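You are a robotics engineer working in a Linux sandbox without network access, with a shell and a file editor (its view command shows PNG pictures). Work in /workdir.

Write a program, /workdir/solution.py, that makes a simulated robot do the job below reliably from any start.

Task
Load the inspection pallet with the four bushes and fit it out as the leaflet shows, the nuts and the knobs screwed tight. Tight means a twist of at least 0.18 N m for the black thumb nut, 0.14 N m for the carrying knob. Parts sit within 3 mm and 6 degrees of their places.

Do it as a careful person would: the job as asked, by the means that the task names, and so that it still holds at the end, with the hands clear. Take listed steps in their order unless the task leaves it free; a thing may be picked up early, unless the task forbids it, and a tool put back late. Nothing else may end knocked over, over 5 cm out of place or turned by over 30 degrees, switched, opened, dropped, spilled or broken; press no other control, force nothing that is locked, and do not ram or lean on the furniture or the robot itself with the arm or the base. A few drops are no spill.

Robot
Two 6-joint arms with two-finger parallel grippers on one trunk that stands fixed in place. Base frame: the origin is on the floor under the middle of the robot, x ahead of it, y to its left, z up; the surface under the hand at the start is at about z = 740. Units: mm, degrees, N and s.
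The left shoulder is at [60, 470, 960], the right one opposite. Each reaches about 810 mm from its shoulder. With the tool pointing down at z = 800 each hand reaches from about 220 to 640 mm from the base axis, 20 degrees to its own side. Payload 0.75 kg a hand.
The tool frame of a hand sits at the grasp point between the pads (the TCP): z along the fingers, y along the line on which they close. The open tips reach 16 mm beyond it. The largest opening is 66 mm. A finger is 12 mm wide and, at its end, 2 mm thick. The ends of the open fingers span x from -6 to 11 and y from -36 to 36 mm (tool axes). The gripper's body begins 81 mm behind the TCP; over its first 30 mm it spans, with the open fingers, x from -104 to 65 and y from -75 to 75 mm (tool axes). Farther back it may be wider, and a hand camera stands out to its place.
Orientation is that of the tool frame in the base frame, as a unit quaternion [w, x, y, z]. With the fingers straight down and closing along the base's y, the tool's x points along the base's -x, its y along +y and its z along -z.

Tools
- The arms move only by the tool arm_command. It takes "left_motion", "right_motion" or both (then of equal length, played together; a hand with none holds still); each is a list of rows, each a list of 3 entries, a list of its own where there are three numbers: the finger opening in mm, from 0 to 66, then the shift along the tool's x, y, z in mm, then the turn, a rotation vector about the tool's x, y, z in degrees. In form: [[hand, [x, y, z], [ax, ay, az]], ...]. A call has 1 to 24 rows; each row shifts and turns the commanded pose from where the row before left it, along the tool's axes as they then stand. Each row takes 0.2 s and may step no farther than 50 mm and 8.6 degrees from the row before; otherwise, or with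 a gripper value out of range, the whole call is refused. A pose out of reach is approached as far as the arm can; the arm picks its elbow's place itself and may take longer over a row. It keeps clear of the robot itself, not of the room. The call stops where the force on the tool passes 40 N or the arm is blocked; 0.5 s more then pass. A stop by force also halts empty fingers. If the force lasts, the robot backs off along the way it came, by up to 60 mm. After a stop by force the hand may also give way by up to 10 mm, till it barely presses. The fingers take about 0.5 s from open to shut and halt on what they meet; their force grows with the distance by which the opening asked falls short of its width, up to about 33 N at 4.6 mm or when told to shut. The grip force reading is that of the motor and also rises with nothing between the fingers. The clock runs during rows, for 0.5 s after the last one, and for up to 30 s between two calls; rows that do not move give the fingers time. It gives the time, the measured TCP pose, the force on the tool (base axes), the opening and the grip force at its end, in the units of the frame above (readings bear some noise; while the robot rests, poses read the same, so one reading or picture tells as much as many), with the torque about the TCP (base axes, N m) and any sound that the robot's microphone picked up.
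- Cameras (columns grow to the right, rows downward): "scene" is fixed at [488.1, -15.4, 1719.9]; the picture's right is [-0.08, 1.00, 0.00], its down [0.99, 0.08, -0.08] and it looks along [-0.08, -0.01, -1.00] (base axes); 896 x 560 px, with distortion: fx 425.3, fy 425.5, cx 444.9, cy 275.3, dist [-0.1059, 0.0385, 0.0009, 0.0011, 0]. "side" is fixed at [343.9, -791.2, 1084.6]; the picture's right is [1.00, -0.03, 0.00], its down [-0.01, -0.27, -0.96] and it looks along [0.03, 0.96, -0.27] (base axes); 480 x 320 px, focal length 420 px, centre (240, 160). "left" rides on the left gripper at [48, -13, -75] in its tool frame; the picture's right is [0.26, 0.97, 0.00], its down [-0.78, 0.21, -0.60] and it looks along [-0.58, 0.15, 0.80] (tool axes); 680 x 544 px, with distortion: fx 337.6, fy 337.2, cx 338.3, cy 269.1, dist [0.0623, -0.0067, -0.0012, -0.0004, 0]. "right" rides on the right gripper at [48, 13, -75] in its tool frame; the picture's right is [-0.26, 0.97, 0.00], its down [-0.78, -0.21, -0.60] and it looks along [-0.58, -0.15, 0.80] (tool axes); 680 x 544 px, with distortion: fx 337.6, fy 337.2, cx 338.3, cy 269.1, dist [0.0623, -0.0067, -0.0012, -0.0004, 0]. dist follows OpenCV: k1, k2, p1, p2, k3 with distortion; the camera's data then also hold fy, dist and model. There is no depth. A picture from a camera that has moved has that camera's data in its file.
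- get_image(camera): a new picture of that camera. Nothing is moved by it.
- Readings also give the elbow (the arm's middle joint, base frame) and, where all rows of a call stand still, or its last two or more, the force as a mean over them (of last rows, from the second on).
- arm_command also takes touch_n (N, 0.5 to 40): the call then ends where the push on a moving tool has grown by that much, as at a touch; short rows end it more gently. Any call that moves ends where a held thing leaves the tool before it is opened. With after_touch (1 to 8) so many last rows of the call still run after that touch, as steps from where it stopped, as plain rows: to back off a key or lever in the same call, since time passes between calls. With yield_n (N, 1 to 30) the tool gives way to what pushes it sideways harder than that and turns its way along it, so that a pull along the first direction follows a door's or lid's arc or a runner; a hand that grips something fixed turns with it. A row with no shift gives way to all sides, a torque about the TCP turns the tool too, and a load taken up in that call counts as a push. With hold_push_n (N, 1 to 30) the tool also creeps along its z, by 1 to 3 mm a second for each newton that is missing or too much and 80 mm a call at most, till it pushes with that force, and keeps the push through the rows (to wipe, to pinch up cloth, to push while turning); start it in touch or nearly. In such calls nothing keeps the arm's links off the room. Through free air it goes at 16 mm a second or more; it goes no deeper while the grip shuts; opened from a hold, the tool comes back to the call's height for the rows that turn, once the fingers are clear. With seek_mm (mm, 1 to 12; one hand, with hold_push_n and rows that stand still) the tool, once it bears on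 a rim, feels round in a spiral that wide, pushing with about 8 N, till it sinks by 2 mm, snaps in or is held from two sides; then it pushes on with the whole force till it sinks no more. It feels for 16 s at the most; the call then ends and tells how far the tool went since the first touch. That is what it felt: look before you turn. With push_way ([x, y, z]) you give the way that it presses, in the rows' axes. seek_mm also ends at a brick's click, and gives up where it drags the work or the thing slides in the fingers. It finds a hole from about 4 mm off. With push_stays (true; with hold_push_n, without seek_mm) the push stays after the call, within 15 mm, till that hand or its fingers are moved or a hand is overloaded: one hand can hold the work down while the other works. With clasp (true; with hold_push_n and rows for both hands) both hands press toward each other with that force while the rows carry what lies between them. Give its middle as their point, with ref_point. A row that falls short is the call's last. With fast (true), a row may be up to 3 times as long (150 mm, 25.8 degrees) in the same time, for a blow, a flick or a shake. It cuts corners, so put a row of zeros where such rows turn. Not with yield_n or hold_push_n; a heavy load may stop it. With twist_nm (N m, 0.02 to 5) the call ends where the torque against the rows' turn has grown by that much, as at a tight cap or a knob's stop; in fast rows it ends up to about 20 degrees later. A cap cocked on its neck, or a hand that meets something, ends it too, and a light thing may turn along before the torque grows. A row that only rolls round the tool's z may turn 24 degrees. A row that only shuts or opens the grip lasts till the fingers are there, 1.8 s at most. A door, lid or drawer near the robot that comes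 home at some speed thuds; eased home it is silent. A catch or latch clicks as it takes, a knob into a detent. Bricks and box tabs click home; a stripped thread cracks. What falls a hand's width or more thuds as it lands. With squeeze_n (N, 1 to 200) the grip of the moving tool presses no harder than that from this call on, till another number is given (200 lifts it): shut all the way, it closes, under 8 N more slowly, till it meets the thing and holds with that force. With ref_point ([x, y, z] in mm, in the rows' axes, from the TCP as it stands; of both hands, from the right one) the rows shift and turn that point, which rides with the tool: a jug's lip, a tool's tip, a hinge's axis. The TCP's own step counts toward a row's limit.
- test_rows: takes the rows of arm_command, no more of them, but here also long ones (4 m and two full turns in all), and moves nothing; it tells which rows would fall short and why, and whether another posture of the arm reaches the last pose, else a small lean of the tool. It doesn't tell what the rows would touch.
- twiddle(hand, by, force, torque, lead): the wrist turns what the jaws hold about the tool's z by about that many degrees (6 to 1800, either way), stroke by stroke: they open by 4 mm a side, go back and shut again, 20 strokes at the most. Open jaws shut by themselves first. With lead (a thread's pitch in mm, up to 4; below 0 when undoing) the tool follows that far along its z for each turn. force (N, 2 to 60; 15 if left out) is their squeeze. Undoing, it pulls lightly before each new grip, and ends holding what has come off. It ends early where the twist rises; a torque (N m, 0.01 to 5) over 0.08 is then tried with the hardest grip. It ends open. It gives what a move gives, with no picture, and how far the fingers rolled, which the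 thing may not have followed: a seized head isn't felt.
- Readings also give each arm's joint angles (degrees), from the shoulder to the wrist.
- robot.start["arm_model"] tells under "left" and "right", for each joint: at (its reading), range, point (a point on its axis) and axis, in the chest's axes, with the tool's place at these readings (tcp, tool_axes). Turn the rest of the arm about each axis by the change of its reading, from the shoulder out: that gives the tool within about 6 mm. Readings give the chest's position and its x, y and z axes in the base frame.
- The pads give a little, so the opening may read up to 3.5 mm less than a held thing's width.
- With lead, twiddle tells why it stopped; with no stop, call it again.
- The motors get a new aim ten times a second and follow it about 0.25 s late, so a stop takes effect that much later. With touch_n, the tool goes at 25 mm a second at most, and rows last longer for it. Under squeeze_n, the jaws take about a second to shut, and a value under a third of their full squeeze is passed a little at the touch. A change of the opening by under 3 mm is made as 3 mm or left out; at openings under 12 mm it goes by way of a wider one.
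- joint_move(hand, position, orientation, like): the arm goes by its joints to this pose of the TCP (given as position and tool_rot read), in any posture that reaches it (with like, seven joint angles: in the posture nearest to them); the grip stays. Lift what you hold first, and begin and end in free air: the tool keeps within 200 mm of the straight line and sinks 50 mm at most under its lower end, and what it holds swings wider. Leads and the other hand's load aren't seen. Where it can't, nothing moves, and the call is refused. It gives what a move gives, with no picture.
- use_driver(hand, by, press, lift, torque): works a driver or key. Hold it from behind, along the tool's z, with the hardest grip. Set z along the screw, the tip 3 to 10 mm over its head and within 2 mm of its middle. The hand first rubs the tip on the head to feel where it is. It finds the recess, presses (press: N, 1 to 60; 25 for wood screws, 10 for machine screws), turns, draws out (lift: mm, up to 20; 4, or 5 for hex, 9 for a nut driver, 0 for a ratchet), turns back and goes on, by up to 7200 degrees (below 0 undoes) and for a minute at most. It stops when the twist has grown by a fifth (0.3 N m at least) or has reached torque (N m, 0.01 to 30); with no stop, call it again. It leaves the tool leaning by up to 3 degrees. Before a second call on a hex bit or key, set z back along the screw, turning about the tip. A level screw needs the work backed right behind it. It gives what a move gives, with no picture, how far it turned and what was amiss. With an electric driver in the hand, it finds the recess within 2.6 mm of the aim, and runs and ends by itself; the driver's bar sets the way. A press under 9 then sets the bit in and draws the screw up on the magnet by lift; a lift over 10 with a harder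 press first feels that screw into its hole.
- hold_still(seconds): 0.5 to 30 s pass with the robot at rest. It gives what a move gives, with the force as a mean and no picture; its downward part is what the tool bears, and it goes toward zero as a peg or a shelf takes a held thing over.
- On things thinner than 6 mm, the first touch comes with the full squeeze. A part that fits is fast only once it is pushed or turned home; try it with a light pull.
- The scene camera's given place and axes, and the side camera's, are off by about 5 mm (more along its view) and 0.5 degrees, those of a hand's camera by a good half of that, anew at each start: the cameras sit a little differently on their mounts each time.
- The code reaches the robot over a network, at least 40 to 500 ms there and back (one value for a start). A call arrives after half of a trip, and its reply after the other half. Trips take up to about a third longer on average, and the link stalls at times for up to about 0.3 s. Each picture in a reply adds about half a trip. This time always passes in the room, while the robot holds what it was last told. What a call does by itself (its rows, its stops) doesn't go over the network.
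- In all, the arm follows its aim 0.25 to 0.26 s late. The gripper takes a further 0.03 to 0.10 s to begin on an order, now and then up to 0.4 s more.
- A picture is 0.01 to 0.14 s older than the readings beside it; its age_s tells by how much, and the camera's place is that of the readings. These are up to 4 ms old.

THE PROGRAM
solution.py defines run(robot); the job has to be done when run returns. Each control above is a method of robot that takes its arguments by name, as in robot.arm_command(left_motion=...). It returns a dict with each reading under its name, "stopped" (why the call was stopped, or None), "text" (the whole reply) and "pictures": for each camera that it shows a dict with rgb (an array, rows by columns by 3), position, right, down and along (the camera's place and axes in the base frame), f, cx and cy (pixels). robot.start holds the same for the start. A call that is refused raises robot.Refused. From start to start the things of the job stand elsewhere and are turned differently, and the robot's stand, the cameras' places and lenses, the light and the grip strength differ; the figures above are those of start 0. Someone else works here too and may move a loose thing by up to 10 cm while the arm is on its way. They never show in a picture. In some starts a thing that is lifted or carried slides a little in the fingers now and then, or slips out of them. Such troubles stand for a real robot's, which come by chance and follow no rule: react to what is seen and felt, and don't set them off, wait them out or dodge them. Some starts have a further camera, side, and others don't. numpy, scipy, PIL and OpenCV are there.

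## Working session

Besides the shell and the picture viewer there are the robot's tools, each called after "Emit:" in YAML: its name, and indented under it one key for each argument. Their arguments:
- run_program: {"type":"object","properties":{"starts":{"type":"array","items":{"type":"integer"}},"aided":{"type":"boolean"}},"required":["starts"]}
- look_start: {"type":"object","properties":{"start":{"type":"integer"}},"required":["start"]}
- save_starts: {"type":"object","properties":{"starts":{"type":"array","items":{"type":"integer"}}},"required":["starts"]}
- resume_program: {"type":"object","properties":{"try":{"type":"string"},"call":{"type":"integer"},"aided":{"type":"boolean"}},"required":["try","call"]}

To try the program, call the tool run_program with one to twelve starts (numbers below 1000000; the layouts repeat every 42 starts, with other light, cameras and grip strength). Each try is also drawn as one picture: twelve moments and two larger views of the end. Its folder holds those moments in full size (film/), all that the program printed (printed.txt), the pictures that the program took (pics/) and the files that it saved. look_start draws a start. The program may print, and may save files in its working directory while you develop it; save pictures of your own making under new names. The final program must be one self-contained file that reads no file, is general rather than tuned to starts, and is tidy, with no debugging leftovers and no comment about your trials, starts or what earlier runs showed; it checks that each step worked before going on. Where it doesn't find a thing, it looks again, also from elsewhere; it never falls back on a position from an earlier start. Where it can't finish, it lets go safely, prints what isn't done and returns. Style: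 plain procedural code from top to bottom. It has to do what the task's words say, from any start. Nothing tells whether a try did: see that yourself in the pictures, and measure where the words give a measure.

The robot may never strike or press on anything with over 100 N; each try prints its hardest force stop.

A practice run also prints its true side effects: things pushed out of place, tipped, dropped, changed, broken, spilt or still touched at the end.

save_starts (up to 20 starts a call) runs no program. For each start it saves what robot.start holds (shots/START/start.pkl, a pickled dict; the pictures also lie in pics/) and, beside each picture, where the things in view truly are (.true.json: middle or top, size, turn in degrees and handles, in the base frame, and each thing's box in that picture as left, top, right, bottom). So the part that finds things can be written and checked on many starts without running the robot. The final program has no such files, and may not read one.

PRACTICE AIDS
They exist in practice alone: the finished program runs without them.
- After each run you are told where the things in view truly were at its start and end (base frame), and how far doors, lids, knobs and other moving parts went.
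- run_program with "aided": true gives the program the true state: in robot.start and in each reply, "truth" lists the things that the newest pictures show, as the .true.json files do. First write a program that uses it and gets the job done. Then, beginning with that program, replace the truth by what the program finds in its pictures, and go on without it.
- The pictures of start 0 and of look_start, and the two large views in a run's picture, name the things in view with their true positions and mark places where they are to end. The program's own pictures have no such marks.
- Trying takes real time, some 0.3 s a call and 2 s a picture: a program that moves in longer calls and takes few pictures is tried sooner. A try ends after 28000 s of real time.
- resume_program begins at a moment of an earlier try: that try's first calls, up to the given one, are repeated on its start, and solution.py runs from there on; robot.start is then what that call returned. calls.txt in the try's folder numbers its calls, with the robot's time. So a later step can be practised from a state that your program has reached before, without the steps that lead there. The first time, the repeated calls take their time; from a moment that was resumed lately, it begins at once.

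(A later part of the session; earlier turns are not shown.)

```bash
cd /workdir; cat src/50_tracking.py src/60_planning.py
```

```text
# ---------------------------------------------------------------- keeping track of the work

def new_job(robot):
    """All that is known of the arms and the work.

    "errors" holds each arm's joint errors and shift and, last, the pallet's x, y and turn; "spread" is their covariance.
    """
    job = {"robot": robot, "errors": np.zeros(21), "spread": np.diag(([1.5] * 6 + [7, 7, 2]) * 2 + [1, 1, 1]) ** 2.0,
           "loose": [], "fitted": [], "boards": [], "rack": None, "arms": [], "misses": []}
    job["open"] = [{"kind": kind, "place": upright(x, y, part["level"], 90), "entry": part["entry"], "turned": 0.0}
                   for kind, part in PARTS.items() for x, y in part["seats"]]
    for first, name in zip((0, 9), HANDS):
        arm = {"robot": robot, "name": name, "first": first, "errors": job["errors"][first:first + 9],
               "opening": 66.0, "held": None, "point": PINCH, "droop": DROOP.copy(), "friction": FRICTION.copy(),
               "looked": np.zeros(6), "mount_share": 0.5, "sighted": False}
        take_reply(arm, robot.start)
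        lose_aim(arm)
        arm["given_mount"] = arm["mount"] = inv(read_pose(arm)) @ view_of(robot.start["pictures"][name])["pose"]
        find_mount(arm, robot.start["pictures"][name])
        job["arms"].append(arm)
    return job


def pallet_pose(job):
    x, y, yaw = job["errors"][18:]
    return upright(x, y, DECK, yaw)


def seat_pose(job, seat):
    return pallet_pose(job) @ seat["place"]


def open_seats(job, kind):
    return [seat for seat in job["open"] if seat["kind"] == kind]


def find_mount(arm, picture):
    """Find how the camera sits on the hand from where the fingers show."""
    view = view_of(picture, arm["given_mount"])
    view["rgb"] = np.minimum(view["rgb"], 110)
    fit = best_fit(view, lambda _eye: finger_edges(reading(arm, "opening")), np.eye(4), view["pose"][:3, 3],
                   np.diag([3, 3, 3, 0.3, 0.3, 0.3]) ** 2, view["hidden"], 40, 0.9, (16, 10, 6, 4, 2.5, 2, 2))
    if fit["share"] > arm["mount_share"]:
        arm["mount"], arm["mount_share"] = inv(fit["pose"]) @ arm["given_mount"], fit["share"]


def hand_view(arm):
    """A new picture from the hand's camera, with the fingers marked as hiding the rest."""
    picture = arm["robot"].get_image(camera=arm["name"])["pictures"][arm["name"]]
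    if arm["mount_share"] < 0.9 and arm["held"] is None:
        find_mount(arm, picture)
    view = view_of(picture)
    view["joints"] = joints_of(arm["name"], view["pose"] @ inv(arm["given_mount"]))
    view["pose"] = arm["mount"]
    for side in (1, -1):
        points = finger_points(reading(arm, "opening"), side)
        blot(view["hidden"], view, points[points[:, 2] > -31], 3)
        blot(view["hidden"], view, points[points[:, 2] < -28], 3)
    view["pose"] = true_pose(arm, view["joints"]) @ arm["mount"]
    return view


def track_pallet(job, arm, view, tries=15):
    """Fit the pallet in a hand's picture and learn the arm's errors from it. Tells whether the fit held."""
    hidden, pallet, own = view["hidden"].copy(), pallet_pose(job), slice(arm["first"], arm["first"] + 9)
    for seat in job["fitted"]:
        blot(hidden, view, carry(seat_pose(job, seat), part_points(seat["kind"], 0)), 5)
    if arm["held"]:
        blot(hidden, view, carry(true_pose(arm, view["joints"]) @ arm["held"]["pose"], part_points(arm["held"]["kind"])), 4)
    gone = np.abs(wrapped(view["joints"] - arm["looked"])) @ (1, 1, 0.5, 0.3, 0.5, 0.1)
    growth = np.zeros(21)
    growth[own] = min(0.15 + gone / 40, 1) * np.array([0.1, 0.2, 0.2, 0.3, 0.3, 0.3, 1, 1, 1])
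    growth[18:] = 0.5, 0.5, 0.25
    known = job["spread"] + np.diag(growth ** 2)
    slopes = np.zeros((6, 21))
    slopes[:, own] = -np.hstack([joint_slopes(arm, view["joints"], pallet[:3, 3]), np.eye(6, 3)])
    slopes[(0, 1, 5), (18, 19, 20)] = 1
    best = None
    for nudged in (0, 4):
        known = known + np.diag([0] * 18 + [nudged, nudged, nudged / 2]) ** 2
        spread = slopes @ known @ slopes.T + 1e-4 * np.eye(6)
        fit = best_fit(view, pallet_edges, pallet, pallet[:3, 3], spread, hidden, tries + 8 * nudged, 0.8)
        sound = fit["hits"] >= 22 and fit["share"] >= np.interp(fit["hits"], (25, 60), (0.78, 0.55)) + 0.02 * nudged
        if sound and (best is None or fit["hits"] > 1.15 * best[0]["hits"]):
            best = fit, known, spread
        if sound and fit["share"] >= 0.8:
            break
    if best is None:
        return False
    fit, known, spread = best
    gain = known @ slopes.T @ inv(spread)
    job["errors"] += gain @ fit["change"]
    job["spread"] = known + gain @ (fit["spread"] - spread) @ gain.T
    seen_from = inv(fit["pose"]) @ view["pose"]
    for _ in range(2):
        rest = true_pose(arm, view["joints"]) @ arm["mount"] @ inv(pallet_pose(job) @ seen_from)
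        job["errors"] += gain @ twist_of(rest, pallet[:3, 3])
    view["pose"], arm["looked"] = true_pose(arm, view["joints"]) @ arm["mount"], view["joints"]
    return True


def track_held(arm, view):
    """Measure how the held part sits in the fingers."""
    held = arm["held"]
    kind, in_hand = held["kind"], dict(view, pose=arm["mount"])
    hidden, least = view["hidden"] * (kind == "nut"), 20
    for slid, spread, tries, share in ((False, (1.2, 0.5, 1.2, 1, 1.5, 1), 6, 0.45), (True, (4, 1, 4, 2, 14, 2), 50, 0.55)):
        fit = best_fit(in_hand, lambda eye: part_edges(kind, eye), held["gripped"], PINCH, np.diag(spread) ** 2.0,
                       hidden, tries, 0.8)
        if fit["hits"] >= least and fit["share"] >= share:
            held["pose"], least = fit["pose"], 1.2 * fit["hits"]
            if slid:
                held["gripped"] = fit["pose"]
        if fit["share"] >= 0.68:
            break
    arm["point"] = carry(held["pose"], (0, 0, PARTS[kind]["foot"]))


def track_part(view, part, across, tries):
    """Fit a part near where it is thought to rest. Gives how well it shows there, or 0 if it is not found."""
    kind, lying = part["kind"], fallen(part["pose"])
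    middle = np.array([0, 0, 0.6 * PARTS[kind]["top"]])
    spread = [across, across, 0.4 * across + 0.5, 0.4, 0.4, across if kind == "clamp" else 0.1]
    if lying:
        spread[3:] = 2, 2, 1.5 * across
    fit = best_fit(view, lambda eye: part_edges(kind, eye, -99 * lying), part["pose"], carry(part["pose"], middle),
                   np.diag(spread) ** 2.0, view["hidden"], tries, 0.85)
    if fit["hits"] < 30 or fit["share"] < (0.52 if kind == "nut" else 0.62):
        return 0
    tilt = tilt_of(fit["pose"]) * lying
    axes = tipped(heading(fit["pose"][:, 2]) + 90 if 0 < tilt < 160 else heading(fit["pose"][:, 0]), tilt)
    part["pose"] = frame(carry(fit["pose"], middle) - axes @ middle, axes)
    return fit["hits"] * fit["share"] ** 3


def resting(kind, spot, yaw, tilt):
    """The pose of a part that lies over this spot."""
    points = part_points(kind) @ tipped(yaw, tilt).T
    return frame(spot - np.r_[(points.max(0) + points.min(0))[:2] / 2, points[:, 2].min()], tipped(yaw, tilt))


def search_part(view, part):
    """Find a part that the survey showed; one that has strayed may rest in any way."""
    if not part.get("strayed") and (track_part(view, part, 6, 40) or track_part(view, part, 14, 150)):
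        return True
    kind, spot = part["kind"], part["pose"][:3, 3]
    guesses = [dict(part, pose=resting(kind, spot, yaw, tilt)) for tilt in RESTS[kind] for yaw in range(0, 360, 24)]
    merits = [track_part(view, guess, 8, 24) for guess in guesses]
    standing = track_part(view, part, 12, 150)
    if max(merits) > standing:
        part["pose"] = guesses[np.argmax(merits)]["pose"]
    part["strayed"] = False
    return max(merits) + standing > 0


def find_furniture(job, view):
    """Find the pallet, the rack and the leaflet in the picture from above."""
    plan = colour_plan(view)
    top = bench_top(plan)
    pallet, score = find_slab(view, plan, PALLET, plan["dark"] & top)
    if score < 0.6:
        raise Trouble("the pallet is not seen")
    labels = [sample(view["rgb"], project(view, carry(pallet, [[(x, side * y, 0) for x in range(-20, 21, 2)]
                                                              for y in range(56, 66)]))).mean() for side in (-1, 1)]
    place = np.r_[pallet[:2, 3], heading(pallet[:, 0]) + 180 * np.argmax(labels)]
    shift = wrapped(place - job["errors"][18:], np.array([1e4, 1e4, 180]))
    if job["rack"] is None:
        job["errors"][18:] = place
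    elif norm(shift * (1, 1, 2)) > 12:
        job["errors"][18:] += shift
        job["spread"][18:, 18:] += np.diag([5, 5, 2]) ** 2
        for arm in job["arms"]:
            arm["sighted"] = False
    on_pallet = slab_mask(pallet, PALLET, 4)
    job["rack"] = find_slab(view, plan, RACK, (plan["dark"] + 2.0 * plan["blue"]) * (top & ~on_pallet))[0]
    job["slabs"] = on_pallet | slab_mask(job["rack"], RACK, 4)
    outlines = find_boards(top & ~plan["bench"] & ~morph(job["slabs"], cv2.MORPH_DILATE, 8))
    job["boards"] = [foot_of(view, outline) for outline in outlines]
    job["barred"] = np.any([outline_mask(outline) for outline in outlines] + [~morph(top, cv2.MORPH_DILATE, 24)], 0)
    job["top"], job["free"] = top, morph(plan["bench"], cv2.MORPH_CLOSE, 10)
    return plan


def spot_parts(job, view):
    """All that may be a loose part in this picture."""
    for seat in job["fitted"]:
        blot(view["hidden"], view, carry(seat_pose(job, seat), part_points(seat["kind"], 0)), 1)
    return find_parts(view, colour_plan(view), job["barred"], job["slabs"], slab_mask(job["rack"], RACK, 4))


def count_near(part, others, reach):
    return sum(other["kind"] == part["kind"] and norm((other["pose"] - part["pose"])[:2, 3]) < reach for other in others)


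def choose_parts(job, found):
    """For each open seat, the likeliest of the parts found. What was there all along, or sought in vain, is doubtful."""
    def doubt(part):
        at_first = sample(job["clutter"], part["cell"][None, None])[0, 0] if "clutter" in job else 0
        return part["doubt"] + 2 * at_first + count_near(part, job["misses"], 12)

    chosen = [part for part in job["loose"] if "seat" in part]
    for part in sorted(found, key=doubt):
        if count_near(part, chosen, np.inf) < len(open_seats(job, part["kind"])) and not count_near(part, chosen, 24):
            chosen.append(dict(part, doubt=doubt(part), strayed=not count_near(part, job.get("first", [part]), 5)))
    job["loose"] = [part for part in chosen if part.get("doubt", 0) < 3.5]


def survey(job):
    """With both arms out of the way, find everything from above; if a part is missing, look with the hands as well."""
    for arm in job["arms"]:
        park(arm)
    view = view_of(job["robot"].get_image(camera="scene")["pictures"]["scene"])
    plan = find_furniture(job, view)
    found = spot_parts(job, view)
    choose_parts(job, found)
    for arm, y in product(job["arms"], (330, 90)):
        plain = [part for part in job["loose"] if part.get("doubt", 0) < 1.5]
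        if len(plain) == len(job["open"]) or any(each["held"] for each in job["arms"]):
            break
        use_arm(job, arm)
        travel(arm, frame((310, np.sign(SHOULDER[arm["name"]][1]) * y, 980), tool_axes(0, 0)))
        found += [dict(part, doubt=part["doubt"] + 0.5) for part in spot_parts(job, hand_view(arm))]
        choose_parts(job, found)
    taken = np.any([slab_mask(part["pose"], (76, 76)) for part in job["loose"]], 0)
    job["free"] |= taken & job["top"]
    if "first" not in job:
        job["first"] = [dict(part) for part in job["loose"]]
        clutter = np.where(job["slabs"], plan["white"], ~plan["bench"]) & ~taken
        job["clutter"] = morph(clutter, cv2.MORPH_DILATE, 2).astype(np.float32)


def sight_pallet(job, arm):
    """Look at the whole pallet with this hand, which shows the arm's errors."""
    towards = (pallet_pose(job)[:3, 3] - SHOULDER[arm["name"]]) * (1, 1, 0)
    hits = 0
    for back, height, yaw in ((25, 925, 0), (20, 890, 35), (20, 890, -35), (60, 950, 0)):
        spot = SHOULDER[arm["name"]] + towards / norm(towards) * min(norm(towards) - back, 555)
        travel(arm, frame((spot[0], spot[1], height), tool_axes(heading(towards) + yaw, 0)))
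        hits += track_pallet(job, arm, hand_view(arm), 20 if hits else 120)
        if hits == 2:
            arm["sighted"] = True
            return
    raise Trouble(f"the {arm['name']} hand does not see the pallet")


def use_arm(job, arm):
    """Get the other arm out of the way and this one's errors measured."""
    for other in job["arms"]:
        if other is not arm:
            park(other)
    if not arm["sighted"]:
        sight_pallet(job, arm)


# ---------------------------------------------------------------- choosing hand and grip

def relief_of(job, without):
    """The height of everything on the bench but one part, cell by cell, with a narrow and a wide margin."""
    relief = np.full(GRID.shape[:2], TABLE, np.float32)
    relief[slab_mask(pallet_pose(job), PALLET) | slab_mask(job["rack"], RACK)] = DECK
    shapes = [carry(pallet_pose(job), 4 * ring(8) + (x, y, height)) for x, y, height in STUDS]
    shapes += [carry(seat_pose(job, seat), part_points(seat["kind"])) for seat in job["fitted"] if seat is not without]
    shapes += [carry(part["pose"], part_points(part["kind"])) for part in job["loose"] if part is not without]
    for points in sorted(shapes, key=lambda p: p[:, 2].max()):
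        cv2.fillConvexPoly(relief, cv2.convexHull(cells_of(points).round().astype(np.int32)), points[:, 2].max())
    for foot, width in job["boards"]:
        local = carry(inv(foot), GRID)
        relief = np.maximum(relief, TABLE + np.clip(1.7 * local[..., 0], 0, 320) * (np.abs(local[..., 1]) < width / 2))
    return [cv2.dilate(relief.astype(np.float32), disc(margin)) for margin in (2, 8)]


def slant_of(axes):
    """How far the fingers point from straight down."""
    return 180 - tilt_of(axes)


def grip_pose(pose, height, yaw, lean):
    """The tool's pose on a part, by the heading and lean that it has once the part stands."""
    axes = turn(pose[:3, 0] * tilt_of(pose)) @ tool_axes(yaw, lean)
    return raised(frame(carry(pose, (0, 0, height)) - axes @ PINCH, axes), min(slant_of(axes) / 16, 2.4))


def hand_points(arm, width):
    """Points all over the underside of a hand whose fingers open and shut on this width, in the tool frame."""
    rail = [(x, y, z) for x, z in ((-38, -99), (-22, -79), (0, -79), (22, -79), (35, -99)) for y in range(-77, 78, 7)]
    housing = [(x, y, z) for x, z in ((-104, -95), (-85, -103), (-113, -115)) for y in range(-24, 25, 6)]
    camera = [arm["mount"][:3, 3] + (x, y, z) for x, z in ((-4, -6), (7, 4), (18, -8)) for y in range(-12, 13, 4)]
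    fingers = [finger_points(opening, side) for opening in (width - 2, width + 12) for side in (1, -1)]
    return np.vstack(fingers + [rail, housing, camera])


def pose_cost(arm, pose, points, reliefs):
    """How awkward a pose is for the arm, and how near the hand comes to other things there."""
    slant = slant_of(pose)
    if slant > 70:
        return np.inf
    swing, lift, bend, swivel, pitch, roll = np.abs(joints_for(arm, pose))
    if swing > 73 or norm(carry(pose, (0, 0, -WRIST))[:2]) < 215:
        return np.inf
    if lift > 69.5 or not 24 < bend < 150 or swivel > 100 or not 18 < pitch < 118 or roll > 150:
        return np.inf
    stretch = max(56 - bend, 0) ** 2 / 25 + max(40 - bend, 0) + 8 * max(lift - 66, 0)
    points = carry(pose, points)
    hard, soft = ((sample(relief, cells_of(points)[None])[0] - points[:, 2]).max() for relief in reliefs)
    return (stretch + max(36 - pitch, 0) + (swivel + roll) / 20 + 0.15 * slant + 0.015 * max(slant - 20, 0) ** 2
            + np.clip(25 * hard, 0, 100 + max(hard, 0)) + np.clip(2 * soft, 0, 10))


def cost_of(plan):
    return plan["cost"]


def plan_move(arm, kind, source, target, reliefs, sweep):
    """The easiest grip by which this arm takes a part from the source to the target and there turns it by sweep."""
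    best = {"cost": np.inf}
    leans, swing = (range(-180, 180, 5), 150) if fallen(source) else (LEANS, 100)
    for height, across, width, unwelcome in PARTS[kind]["grips"]:
        points = hand_points(arm, width)
        for lean in leans:
            cost, yaws = unwelcome, []
            for pose in (source, target):
                if cost >= best["cost"]:
                    break
                if kind == "clamp" or fallen(pose):
                    choices = heading(pose[:, 0]) + (across if kind == "clamp" else 90) + np.array([0, 180])
                else:
                    choices = heading(pose[:3, 3] - SHOULDER[arm["name"]]) + np.arange(swing, -swing - 1, -10)
                costs = [pose_cost(arm, grip_pose(pose, height, yaw, lean), points, reliefs) for yaw in choices]
                if pose is target:
                    costs = [max(costs[k:k + sweep // 10 + 1]) for k in range(len(costs) - sweep // 10)]
                cost += min(costs)
                yaws.append(choices[np.argmin(costs)])
            if cost < best["cost"]:
                best = {"cost": cost, "arm": arm, "lean": lean, "height": height, "width": width,
                        "take": yaws[0], "put": yaws[1]}
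    return best


def easiest(job, part, seats, reliefs):
    """The easiest move of the part to one of these seats, by either arm."""
    plans = [{"cost": np.inf, "seat": seats[0] if seats else None}]
    for arm, seat in product(job["arms"], seats):
        sweep = FIRST_TURN if part["kind"] in THREADS and seat["entry"] else 0
        plans.append(dict(plan_move(arm, part["kind"], part["pose"], seat_pose(job, seat), reliefs, sweep), seat=seat))
    return dict(min(plans, key=cost_of), part=part)


def by_way_of(job, part, stops, seats, reliefs, best):
    """The move to one of the stops, if going on from there to one of the seats is easier than the best plan so far."""
    for stop in stops:
        plan = easiest(job, part, [stop], reliefs)
        if plan["cost"] + 35 < best["cost"]:
            onward = easiest(job, dict(part, pose=seat_pose(job, stop)), seats, reliefs)
            best = min(best, dict(plan, cost=plan["cost"] + 35 + onward["cost"], then=onward["seat"]), key=cost_of)
    return best


def bench_spots(job, hands, without=None):
    """Free spots on the bench that these hands reach well."""
    room = morph(job["free"] & (relief_of(job, without)[0] <= TABLE), cv2.MORPH_ERODE, 36)
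    spots, chosen = GRID[room] * (1, 1, 0) + (0, 0, TABLE), []
    while len(spots) and len(chosen) < 3:
        awkward = np.max([np.abs(norm(spots - SHOULDER[name], axis=1) - 480) for name in hands], 0)
        chosen.append(spots[(awkward + 3 * np.maximum(320 - spots[:, 0], 0)).argmin()])
        spots = spots[norm(spots - chosen[-1], axis=1) > 50]
    return chosen


def bench_stop(job, kind, pose):
    return {"kind": kind, "place": inv(pallet_pose(job)) @ pose, "entry": 0}


def plan_righting(job, part):
    """How to stand a fallen part up, or else to lay it so that this can be done."""
    kind, reliefs = part["kind"], relief_of(job, part)
    spots = [spot for name in HANDS for spot in bench_spots(job, [name], part)]
    stands = open_seats(job, kind) if PARTS[kind]["foot"] < 0 else [bench_stop(job, kind, upright(*spot)) for spot in spots]
    best = easiest(job, part, stands, reliefs)
    if best["cost"] > 95:
        lays = [bench_stop(job, kind, resting(kind, spot, yaw, RESTS[kind][0])) for spot in spots for yaw in range(0, 360, 60)]
        best = by_way_of(job, part, lays, stands, reliefs, best)
    return best


def plan_part(job, kind):
    """Which loose part goes to which seat next, by which hand and grip; or where it is set down for another grip."""
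    pegged, seats = PARTS[kind]["foot"] < 0, open_seats(job, kind)
    parts = [part for part in job["loose"] if part["kind"] == kind]
    if not parts:
        raise Trouble(f"no loose {kind} is seen")
    for part in parts:
        if fallen(part["pose"]):
            return plan_righting(job, part)
        if any(part.get("seat") is seat for seat in seats):
            return easiest(job, part, [part["seat"]], relief_of(job, part))
    parts = [(part, relief_of(job, part)) for part in [part for part in parts if part.get("strayed")] or parts]
    plans = [[easiest(job, part, [seat], reliefs) for part, reliefs in parts] for seat in seats]
    pairs = zip(*linear_sum_assignment([[min(plan["cost"], 150) for plan in row] for row in plans]))
    best = (max if pegged else min)((plans[row][column] for row, column in pairs), key=cost_of)
    if best["cost"] > 50:
        target = best["seat"]
        stops = [seat for seat in seats if seat is not target]
        if not pegged:
            stops = [bench_stop(job, kind, upright(*spot)) for spot in bench_spots(job, HANDS)]
        for part, reliefs in parts:
            best = by_way_of(job, part, stops, [target], reliefs, best)
    return best


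def plan_strokes(job, seat):
    """The arm, the lean and the first and last heading of a long and easy stroke round a threaded part."""
    pose, reliefs = seat_pose(job, seat), relief_of(job, seat)
    height, _, width, _ = PARTS[seat["kind"]]["grips"][0]
    rounds = []
    for arm, lean in product(job["arms"], LEANS):
        points = hand_points(arm, width + 2)
        yaws = heading(pose[:3, 3] - SHOULDER[arm["name"]]) + np.arange(150, -151, -5)
        rounds.append((arm, lean, yaws, [pose_cost(arm, grip_pose(pose, height, yaw, lean), points, reliefs) for yaw in yaws]))
    for limit, enough in ((24, 80), (32, 70), (42, 55), (54, 40), (70, 30), (99, 15)):
        best = {"cost": 0, "first": 0, "last": 0}
        for arm, lean, yaws, costs in rounds:
            total = 0
            for yaw, cost in zip(yaws, costs):
                if total >= 0:
                    total, first = 0, yaw
                total += cost - limit
                best = min(best, {"cost": total, "arm": arm, "lean": lean, "first": first, "last": yaw}, key=cost_of)
        if best["first"] - best["last"] >= enough:
            return dict(best, height=height)
    raise Trouble(f"there is no room to turn the {seat['kind']}")


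def plan_deep_strokes(job, seat):
    """Short strokes on a nut with the fingers reaching down astride its clamp, which gives them a better hold."""
    pose, reliefs = seat_pose(job, seat), relief_of(job, seat)
    height, _, width, _ = PARTS["nut"]["grips"][0]
    plans = []
    for arm, lean, middle in product(job["arms"], range(0, 40, 4), heading(pose[:, 0]) + np.array([0, 180])):
        ahead = heading(pose[:3, 3] - SHOULDER[arm["name"]])
        first, last = ahead + wrapped(middle - ahead) + (10, -10)
        cost = max(pose_cost(arm, grip_pose(pose, height, yaw, lean), hand_points(arm, width), reliefs) for yaw in (first, last))
        plans.append({"cost": cost, "arm": arm, "lean": lean, "first": first, "last": last, "height": -4.5 - lean / 16})
    return min(plans, key=cost_of)
```

```bash
cd /workdir; cat src/70_handling.py src/80_run.py
```

```text
# ---------------------------------------------------------------- taking and fitting parts

def take(job, plan):
    """Look at the part, grip it and lift it; but leave it if it turns out to need another plan."""
    arm, part = plan["arm"], plan["part"]
    kind, tilt = part["kind"], tilt_of(part["pose"])
    across = plan["take"] - heading(part["pose"][:, 0])

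    def goal(above):
        return raised(grip_pose(part["pose"], plan["height"], heading(part["pose"][:, 0]) + across, plan["lean"]), above)

    def seen_from(back):
        travel(arm, shifted(goal(clear + 12), -back * goal(0)[:3, 2]))
        return search_part(hand_view(arm), part)

    clear = carry(part["pose"], part_points(kind))[:, 2].max() - carry(part["pose"], (0, 0, plan["height"]))[2] + 14
    arm["opening"] = min(plan["width"] + 26, 66)
    job["loose"] = [other for other in job["loose"] if other is not part]
    if not (seen_from(28) or seen_from(70)):
        job["misses"].append(part)
        raise Trouble(f"the {kind} is not where it was")
    if "seat" not in part and count_as_fitted(job, part):
        return
    if abs(tilt_of(part["pose"]) - tilt) > 15:
        job["loose"].append(part)
        return
    arm["opening"] = min(plan["width"] + (20 if kind == "knob" else 14), 66)
    travel(arm, goal(clear), goal(clear)[2, 3])
    if not (track_part(hand_view(arm), part, 1.5, 6) or track_part(hand_view(arm), part, 5, 40)):
        raise Trouble(f"the {kind} is not where it was")
    settle(arm, goal(clear), 2.5, 8)
    steer(arm, goal(3), 4)
    for _ in range(4):
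        settle(arm, goal(0), 1.0, 1.5)
        set_grip(arm, 0)
        if norm(miss_of(arm, goal(-0.5))) < 3 and grips(arm, plan["width"]):
            break
        if reading(arm, "opening") < plan["width"] / 2:
            raise Trouble(f"the {kind} was gone when the fingers closed")
        set_grip(arm, plan["width"] + 12)
    else:
        raise Trouble(f"the fingers did not close well on the {kind}")
    in_hand = inv(true_pose(arm)) @ part["pose"]
    in_hand[1, 3] -= carry(in_hand, (0, 0, plan["height"]))[1]
    arm["held"] = dict(plan, kind=kind, pose=in_hand, gripped=in_hand)
    follow(arm, line_to(arm, raised(true_pose(arm), 22), 4))


def count_as_fitted(job, part):
    """If the part is seen to sit in an open seat, close that seat."""
    kind = part["kind"]
    for seat in open_seats(job, kind):
        place = inv(seat_pose(job, seat)) @ part["pose"]
        askew = fallen(place) or kind == "clamp" and abs(wrapped(heading(place[:, 0]), 180)) > 4
        if norm(place[:2, 3]) < 4.5 and place[2, 3] < rest_height(seat) + 3 and not askew:
            job["open"] = [other for other in job["open"] if other is not seat]
            job["fitted"].append(seat)
            return True
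    return False


def rest_height(seat):
    """How far over its seat a part rests: a threaded one is higher until it has been turned down."""
    if seat["kind"] not in THREADS or not seat["entry"]:
        return 0.0
    return max(THREADS[seat["kind"]]["start"] - THREADS[seat["kind"]]["pitch"] * seat["turned"] / 360, 0)


def grips(arm, width):
    return -5.5 < reading(arm, "opening") - width < 2


def holding_pose(arm, target, yaw):
    """The tool pose that sets the held part at the target, with the fingers heading about this way."""
    from_part = inv(arm["held"]["pose"])
    spin = wrapped(yaw + 90 - heading(target[:, 0]) - heading(from_part[:, 1]))
    if arm["held"]["kind"] == "clamp":
        spin = 180 * round(spin / 180)
    return target @ upright(0, 0, 0, spin) @ from_part


def feel_in(arm, goal, entry):
    """Bring the held part down on the mouth of its seat, and slide it towards the middle while it rests on the rim."""
    for _ in range(5):
        miss = miss_of(arm, goal)
        over = -miss[2] - entry
        if over < -2:
            return
        follow(arm, [fine_joints(arm, (miss[0], miss[1], -np.clip(over + 2, 2, 4)))], False, 2.0 * (over < 0.7))


def lower(arm):
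    """Lower the tool until it bears on something."""
    path = [fine_joints(arm, (0, 0, -depth)) for depth in np.arange(1.5, 5, 1.5)]
    path += [joints_for(arm, raised(true_pose(arm, path[-1]), -depth)) for depth in np.arange(1.5, 40, 1.5)]
    aims = aims_for(arm, path)
    for first in range(0, len(aims), 2):
        before = working_point(arm)[2]
        play(arm, aims[first:first + 2])
        log('    down', first * 1.5 + 3, working_point(arm), state(arm))  # DBG
        if reading(arm, "ft_force")[2] > (4.5 if before - working_point(arm)[2] < 0.8 else 9):
            return


def put(job, arm, seat, yaw):
    """Bring the held part over the seat, line it up by the pictures and lower it in; where it sticks, try again."""
    kind, entry = seat["kind"], seat["entry"]

    def goal(above):
        return raised(holding_pose(arm, seat_pose(job, seat), yaw), above)

    def look():
        view = hand_view(arm)
        track_held(arm, view)
        return track_pallet(job, arm, view)

    travel(arm, goal(entry + 32))
    if not look() and entry:
        log('S resight', D['n'])  # DBG
        survey(job)
        sight_pallet(job, arm)
        travel(arm, goal(entry + 32))
    steer(arm, goal(entry + 10))
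    for offset in np.vstack([np.zeros((2, 3)), 1.0 * ring(4), 1.8 * ring(6)]):
        look()
        steer(arm, shifted(goal(entry + 5), offset))
        settle(arm, shifted(goal(entry + 3), offset), 0.7)
        if entry:
            feel_in(arm, shifted(goal(0), offset), entry)
        lower(arm)
        look()
        above = -miss_of(arm, goal(0))[2]
        log('S put', D['n'], kind, offset, 'above %.1f' % above, truth_near(job, seat))  # DBG
        if not entry or -4 < above < (0.6 * rest_height(seat) + 0.4 * entry if kind in THREADS else 3):
            return
        steer(arm, raised(true_pose(arm), entry + 8 - above), 3)
    raise Trouble(f"the {kind} does not go in")


def let_go(arm, wider=14):
    """Take the push off and open the fingers."""
    follow(arm, [arm["joints"]], False)
    set_grip(arm, reading(arm, "opening") + wider)
    arm["held"], arm["point"] = None, PINCH


def leave(job, arm, seat):
    """Let go of the part, draw the hand up and see where the part has come to rest."""
    kind = seat["kind"]
    let_go(arm, 18 if kind in THREADS else 14)
    for clear in (22, 40, 65):
        top = carry(seat_pose(job, seat), part_points(kind))[:, 2].max()
        steer(arm, raised(true_pose(arm), top + rest_height(seat) + clear - working_point(arm)[2]))
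        view = hand_view(arm)
        track_pallet(job, arm, view)
        part = {"kind": kind, "pose": raised(seat_pose(job, seat), rest_height(seat))}
        if track_part(view, part, clear / 15, clear // 3):
            log('S done', D['n'], kind, clear, (inv(seat_pose(job, seat)) @ part['pose'])[:3, 3], truth_near(job, seat))  # DBG
            return part
    raise Trouble(f"the {kind} is not where it was put")


# ---------------------------------------------------------------- screwing

def stance(arm):
    """The heading and the lean of the tool."""
    pose = true_pose(arm)
    ahead = heading(pose[:3, 3] - SHOULDER[arm["name"]])
    return np.array([ahead + wrapped(heading(pose[:, 1]) - 90 - ahead), -np.degrees(np.arcsin(pose[2, 0]))])


def stroke(job, arm, seat, angle, step, towards=None, push=0.0, limit=None):
    """Turn what the fingers hold clockwise about its stud. Tells whether the twist rose to the limit (N m)."""
    begin, centre, before = true_pose(arm), working_point(arm), stance(arm)[0]
    whole = np.r_[(0, 0) if towards is None else (towards - centre)[:2], 0, 0, 0, -angle]
    path = [joints_for(arm, twist(share * whole, centre) @ begin) for share in np.linspace(0, 1, int(angle / step) + 2)[1:]]
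    job["spread"][18:, 18:] += np.diag([1, 1, 0.6]) ** 2
    reached = play(arm, aims_for(arm, path), twist_nm=limit) if limit else follow(arm, path, False, push)
    seat["turned"] += wrapped(before - stance(arm)[0])
    log('S stroke', D['n'], limit and round(limit, 2), reached, round(seat["turned"]), 'tw %.2f' % felt_twist(arm), carry(inv(seat_pose(job, seat)), working_point(arm)).round(1), state(arm), truth_near(job, seat))  # DBG
    return reached


def start_thread(job, arm, seat):
    """Turn the held part a little on its stud, so that the thread takes."""
    for _ in range(3):
        stroke(job, arm, seat, FIRST_TURN / 3, 3, push=3.0)
        if arm["joints"][2] < 34:
            break


def reach_for(job, seat, plan):
    """Bring the open hand over a threaded part."""
    arm = plan["arm"]
    height, _, width, _ = PARTS[seat["kind"]]["grips"][0]
    use_arm(job, arm)
    arm["opening"] = width + 16
    travel(arm, grip_pose(seat_pose(job, seat), height + 30, plan["first"], plan["lean"]), TRANSIT - 20)
    if not track_pallet(job, arm, hand_view(arm)):
        sight_pallet(job, arm)
        travel(arm, grip_pose(seat_pose(job, seat), height + 30, plan["first"], plan["lean"]))


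def regrip(job, seat, plan):
    """Swing the open fingers back round a threaded part, look at it, and grip it again."""
    arm, kind, first = plan["arm"], seat["kind"], (plan["first"], plan["lean"])
    height, _, width, _ = PARTS[kind]["grips"][0]
    way = np.linspace(stance(arm), first, int(np.abs(first - stance(arm)).max() / (8 - plan["lean"] / 12)) + 2)
    follow(arm, [joints_for(arm, grip_pose(seat_pose(job, seat), rest_height(seat) + height + 5, *each)) for each in way],
           not arm["astray"])
    view = hand_view(arm)
    track_pallet(job, arm, view)
    part = {"kind": kind, "pose": raised(seat_pose(job, seat), rest_height(seat))}
    if track_part(view, part, 1.5, 6) or track_part(view, part, 5, 50):
        job["errors"][18:20] += 0.6 * (part["pose"] - seat_pose(job, seat))[:2, 3]
    if plan["height"] < 0:
        steer(arm, grip_pose(part["pose"], plan["height"] + 3, *first), 3)
    settle(arm, grip_pose(part["pose"], plan["height"], *first), 1.2, 1.8)
    set_grip(arm, 0)
    if not grips(arm, width):
        raise Trouble(f"the fingers did not close on the {kind}")


def run_down(job, seat, plan):
    """Turn a threaded part down to its seat. Where the strokes drag the pallet along, the next ones lean against that."""
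    arm, sweep = plan["arm"], plan["first"] - plan["last"]
    pieces = int(sweep / max(110 - 4 * plan["lean"], 30)) + 1
    reach_for(job, seat, plan)
    home = seat_pose(job, seat)[:3, 3]
    while rest_height(seat) > 0.1:
        regrip(job, seat, plan)
        centre, back = working_point(arm), np.clip(0.6 * (home - seat_pose(job, seat)[:3, 3]), -4, 4)
        log('S back', D['n'], back)  # DBG
        for piece in range(1, pieces + 1):
            if rest_height(seat) > 0.1:
                stroke(job, arm, seat, sweep / pieces, max(8 - plan["lean"] / 5, 3), centre + back * piece / pieces)
        let_go(arm, 17)


def twist_to(job, seat, plan, limit, strokes):
    """Turn a threaded part on, in so many strokes at most, until its twist rises to the limit. Tells whether it did."""
    sweep = min(plan["first"] - plan["last"], 54)
    plan = dict(plan, first=(plan["first"] + plan["last"] + sweep) / 2)
    reach_for(job, seat, plan)
    for _ in range(strokes):
        regrip(job, seat, plan)
        reached = stroke(job, plan["arm"], seat, sweep, min(sweep / 12, 3), limit=limit)
        let_go(plan["arm"], 20)
        if reached:
            return True
    return False


def screw_down(job, seat):
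    """Run a threaded part down and twist it well beyond what makes it tight, or as hard as the fingers can."""
    kind, tight = seat["kind"], THREADS[seat["kind"]]["tight"]
    plan = plan_strokes(job, seat)
    log('S strokes', plan['arm']['name'], plan['lean'], plan['first'] - plan['last'])  # DBG
    run_down(job, seat, plan)
    if not twist_to(job, seat, plan, 0.55 * tight, 14):
        raise Trouble(f"the {kind} does not come to a stop")
    if kind == "nut":
        plan = min(plan_deep_strokes(job, seat), dict(plan, cost=60), key=cost_of)
        log('S deep', plan['arm']['name'], plan['lean'], plan['cost'])  # DBG
    if not (all(twist_to(job, seat, plan, 1.9 * tight, strokes) for strokes in (5, 2)) or twist_to(job, seat, plan, tight, 2)):
        print(f"The fingers slip on a {kind} before its twist reads {tight} N m.")
    seat["tight"] = True


# ---------------------------------------------------------------- the job

def fit_next(job):
    """Bring the next part to its seat, or to a stop on its way there."""
    kind = job["open"][0]["kind"]
    plan = next((arm["held"] for arm in job["arms"] if arm["held"]), None) or plan_part(job, kind)
    if plan["cost"] == np.inf:
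        job["misses"].append(plan["part"])
        raise Trouble(f"a {kind} is out of reach")
    arm, seat = plan["arm"], plan["seat"]
    use_arm(job, arm)
    if not arm["held"]:
        take(job, plan)
    if not arm["held"]:
        return
    put(job, arm, seat, plan["put"])
    if rest_height(seat):
        start_thread(job, arm, seat)
    part = leave(job, arm, seat)
    if "then" in plan or not seat["entry"]:
        job["loose"].append(dict(part, seat=plan.get("then")))
    elif not count_as_fitted(job, part):
        job["loose"].append(dict(part, seat=seat))


def slack(job):
    return [seat for seat in job["fitted"] if seat["kind"] in THREADS and not seat.get("tight")]


def take_stock(job):
    """Free the hands of what they should not grip, and find everything anew."""
    for arm in job["arms"]:
        if arm["opening"] == 0 and not (arm["held"] and grips(arm, arm["held"]["width"])):
            let_go(arm)
    survey(job)
    for arm in job["arms"]:
        if not arm["sighted"]:
            use_arm(job, arm)


def finish(job):
    """Set down whatever is still held and take the hands clear."""
    for arm in job["arms"]:
        if arm["held"] and grips(arm, arm["held"]["width"]):
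            held = arm["held"]
            stops = [bench_stop(job, held["kind"], resting(held["kind"], spot, 0, 0))
                     for spot in bench_spots(job, [arm["name"]])] + [bench_stop(job, held["kind"], held["part"]["pose"])]
            put(job, arm, stops[0], heading(seat_pose(job, stops[0])[:3, 3] - SHOULDER[arm["name"]]))
        if arm["opening"] == 0:
            let_go(arm)
        park(arm)


def run(robot):
    job = new_job(robot)
    sure, tries = False, 0
    while (job["open"] or slack(job)) and tries < 12:
        to_do = len(job["open"]), len(slack(job))
        try:
            if not sure:
                take_stock(job)
            sure = True
            if slack(job):
                screw_down(job, slack(job)[0])
            else:
                fit_next(job)
        except (Trouble, robot.Refused) as trouble:
            print(f"Trying again: {trouble}.")
            log('S TROUBLE', D['n'], trouble)  # DBG
            sure = False
        tries = tries + 1 if to_do == (len(job["open"]), len(slack(job))) else 0
    for _ in range(3):
        try:
            finish(job)
            break
        except (Trouble, robot.Refused) as trouble:
            print(f"While clearing the hands: {trouble}.")
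    for seat in job["open"]:
        print(f"Not done: a {seat['kind']} is not fitted.")
    for seat in slack(job):
        print(f"Not done: a {seat['kind']} is not tight.")
```

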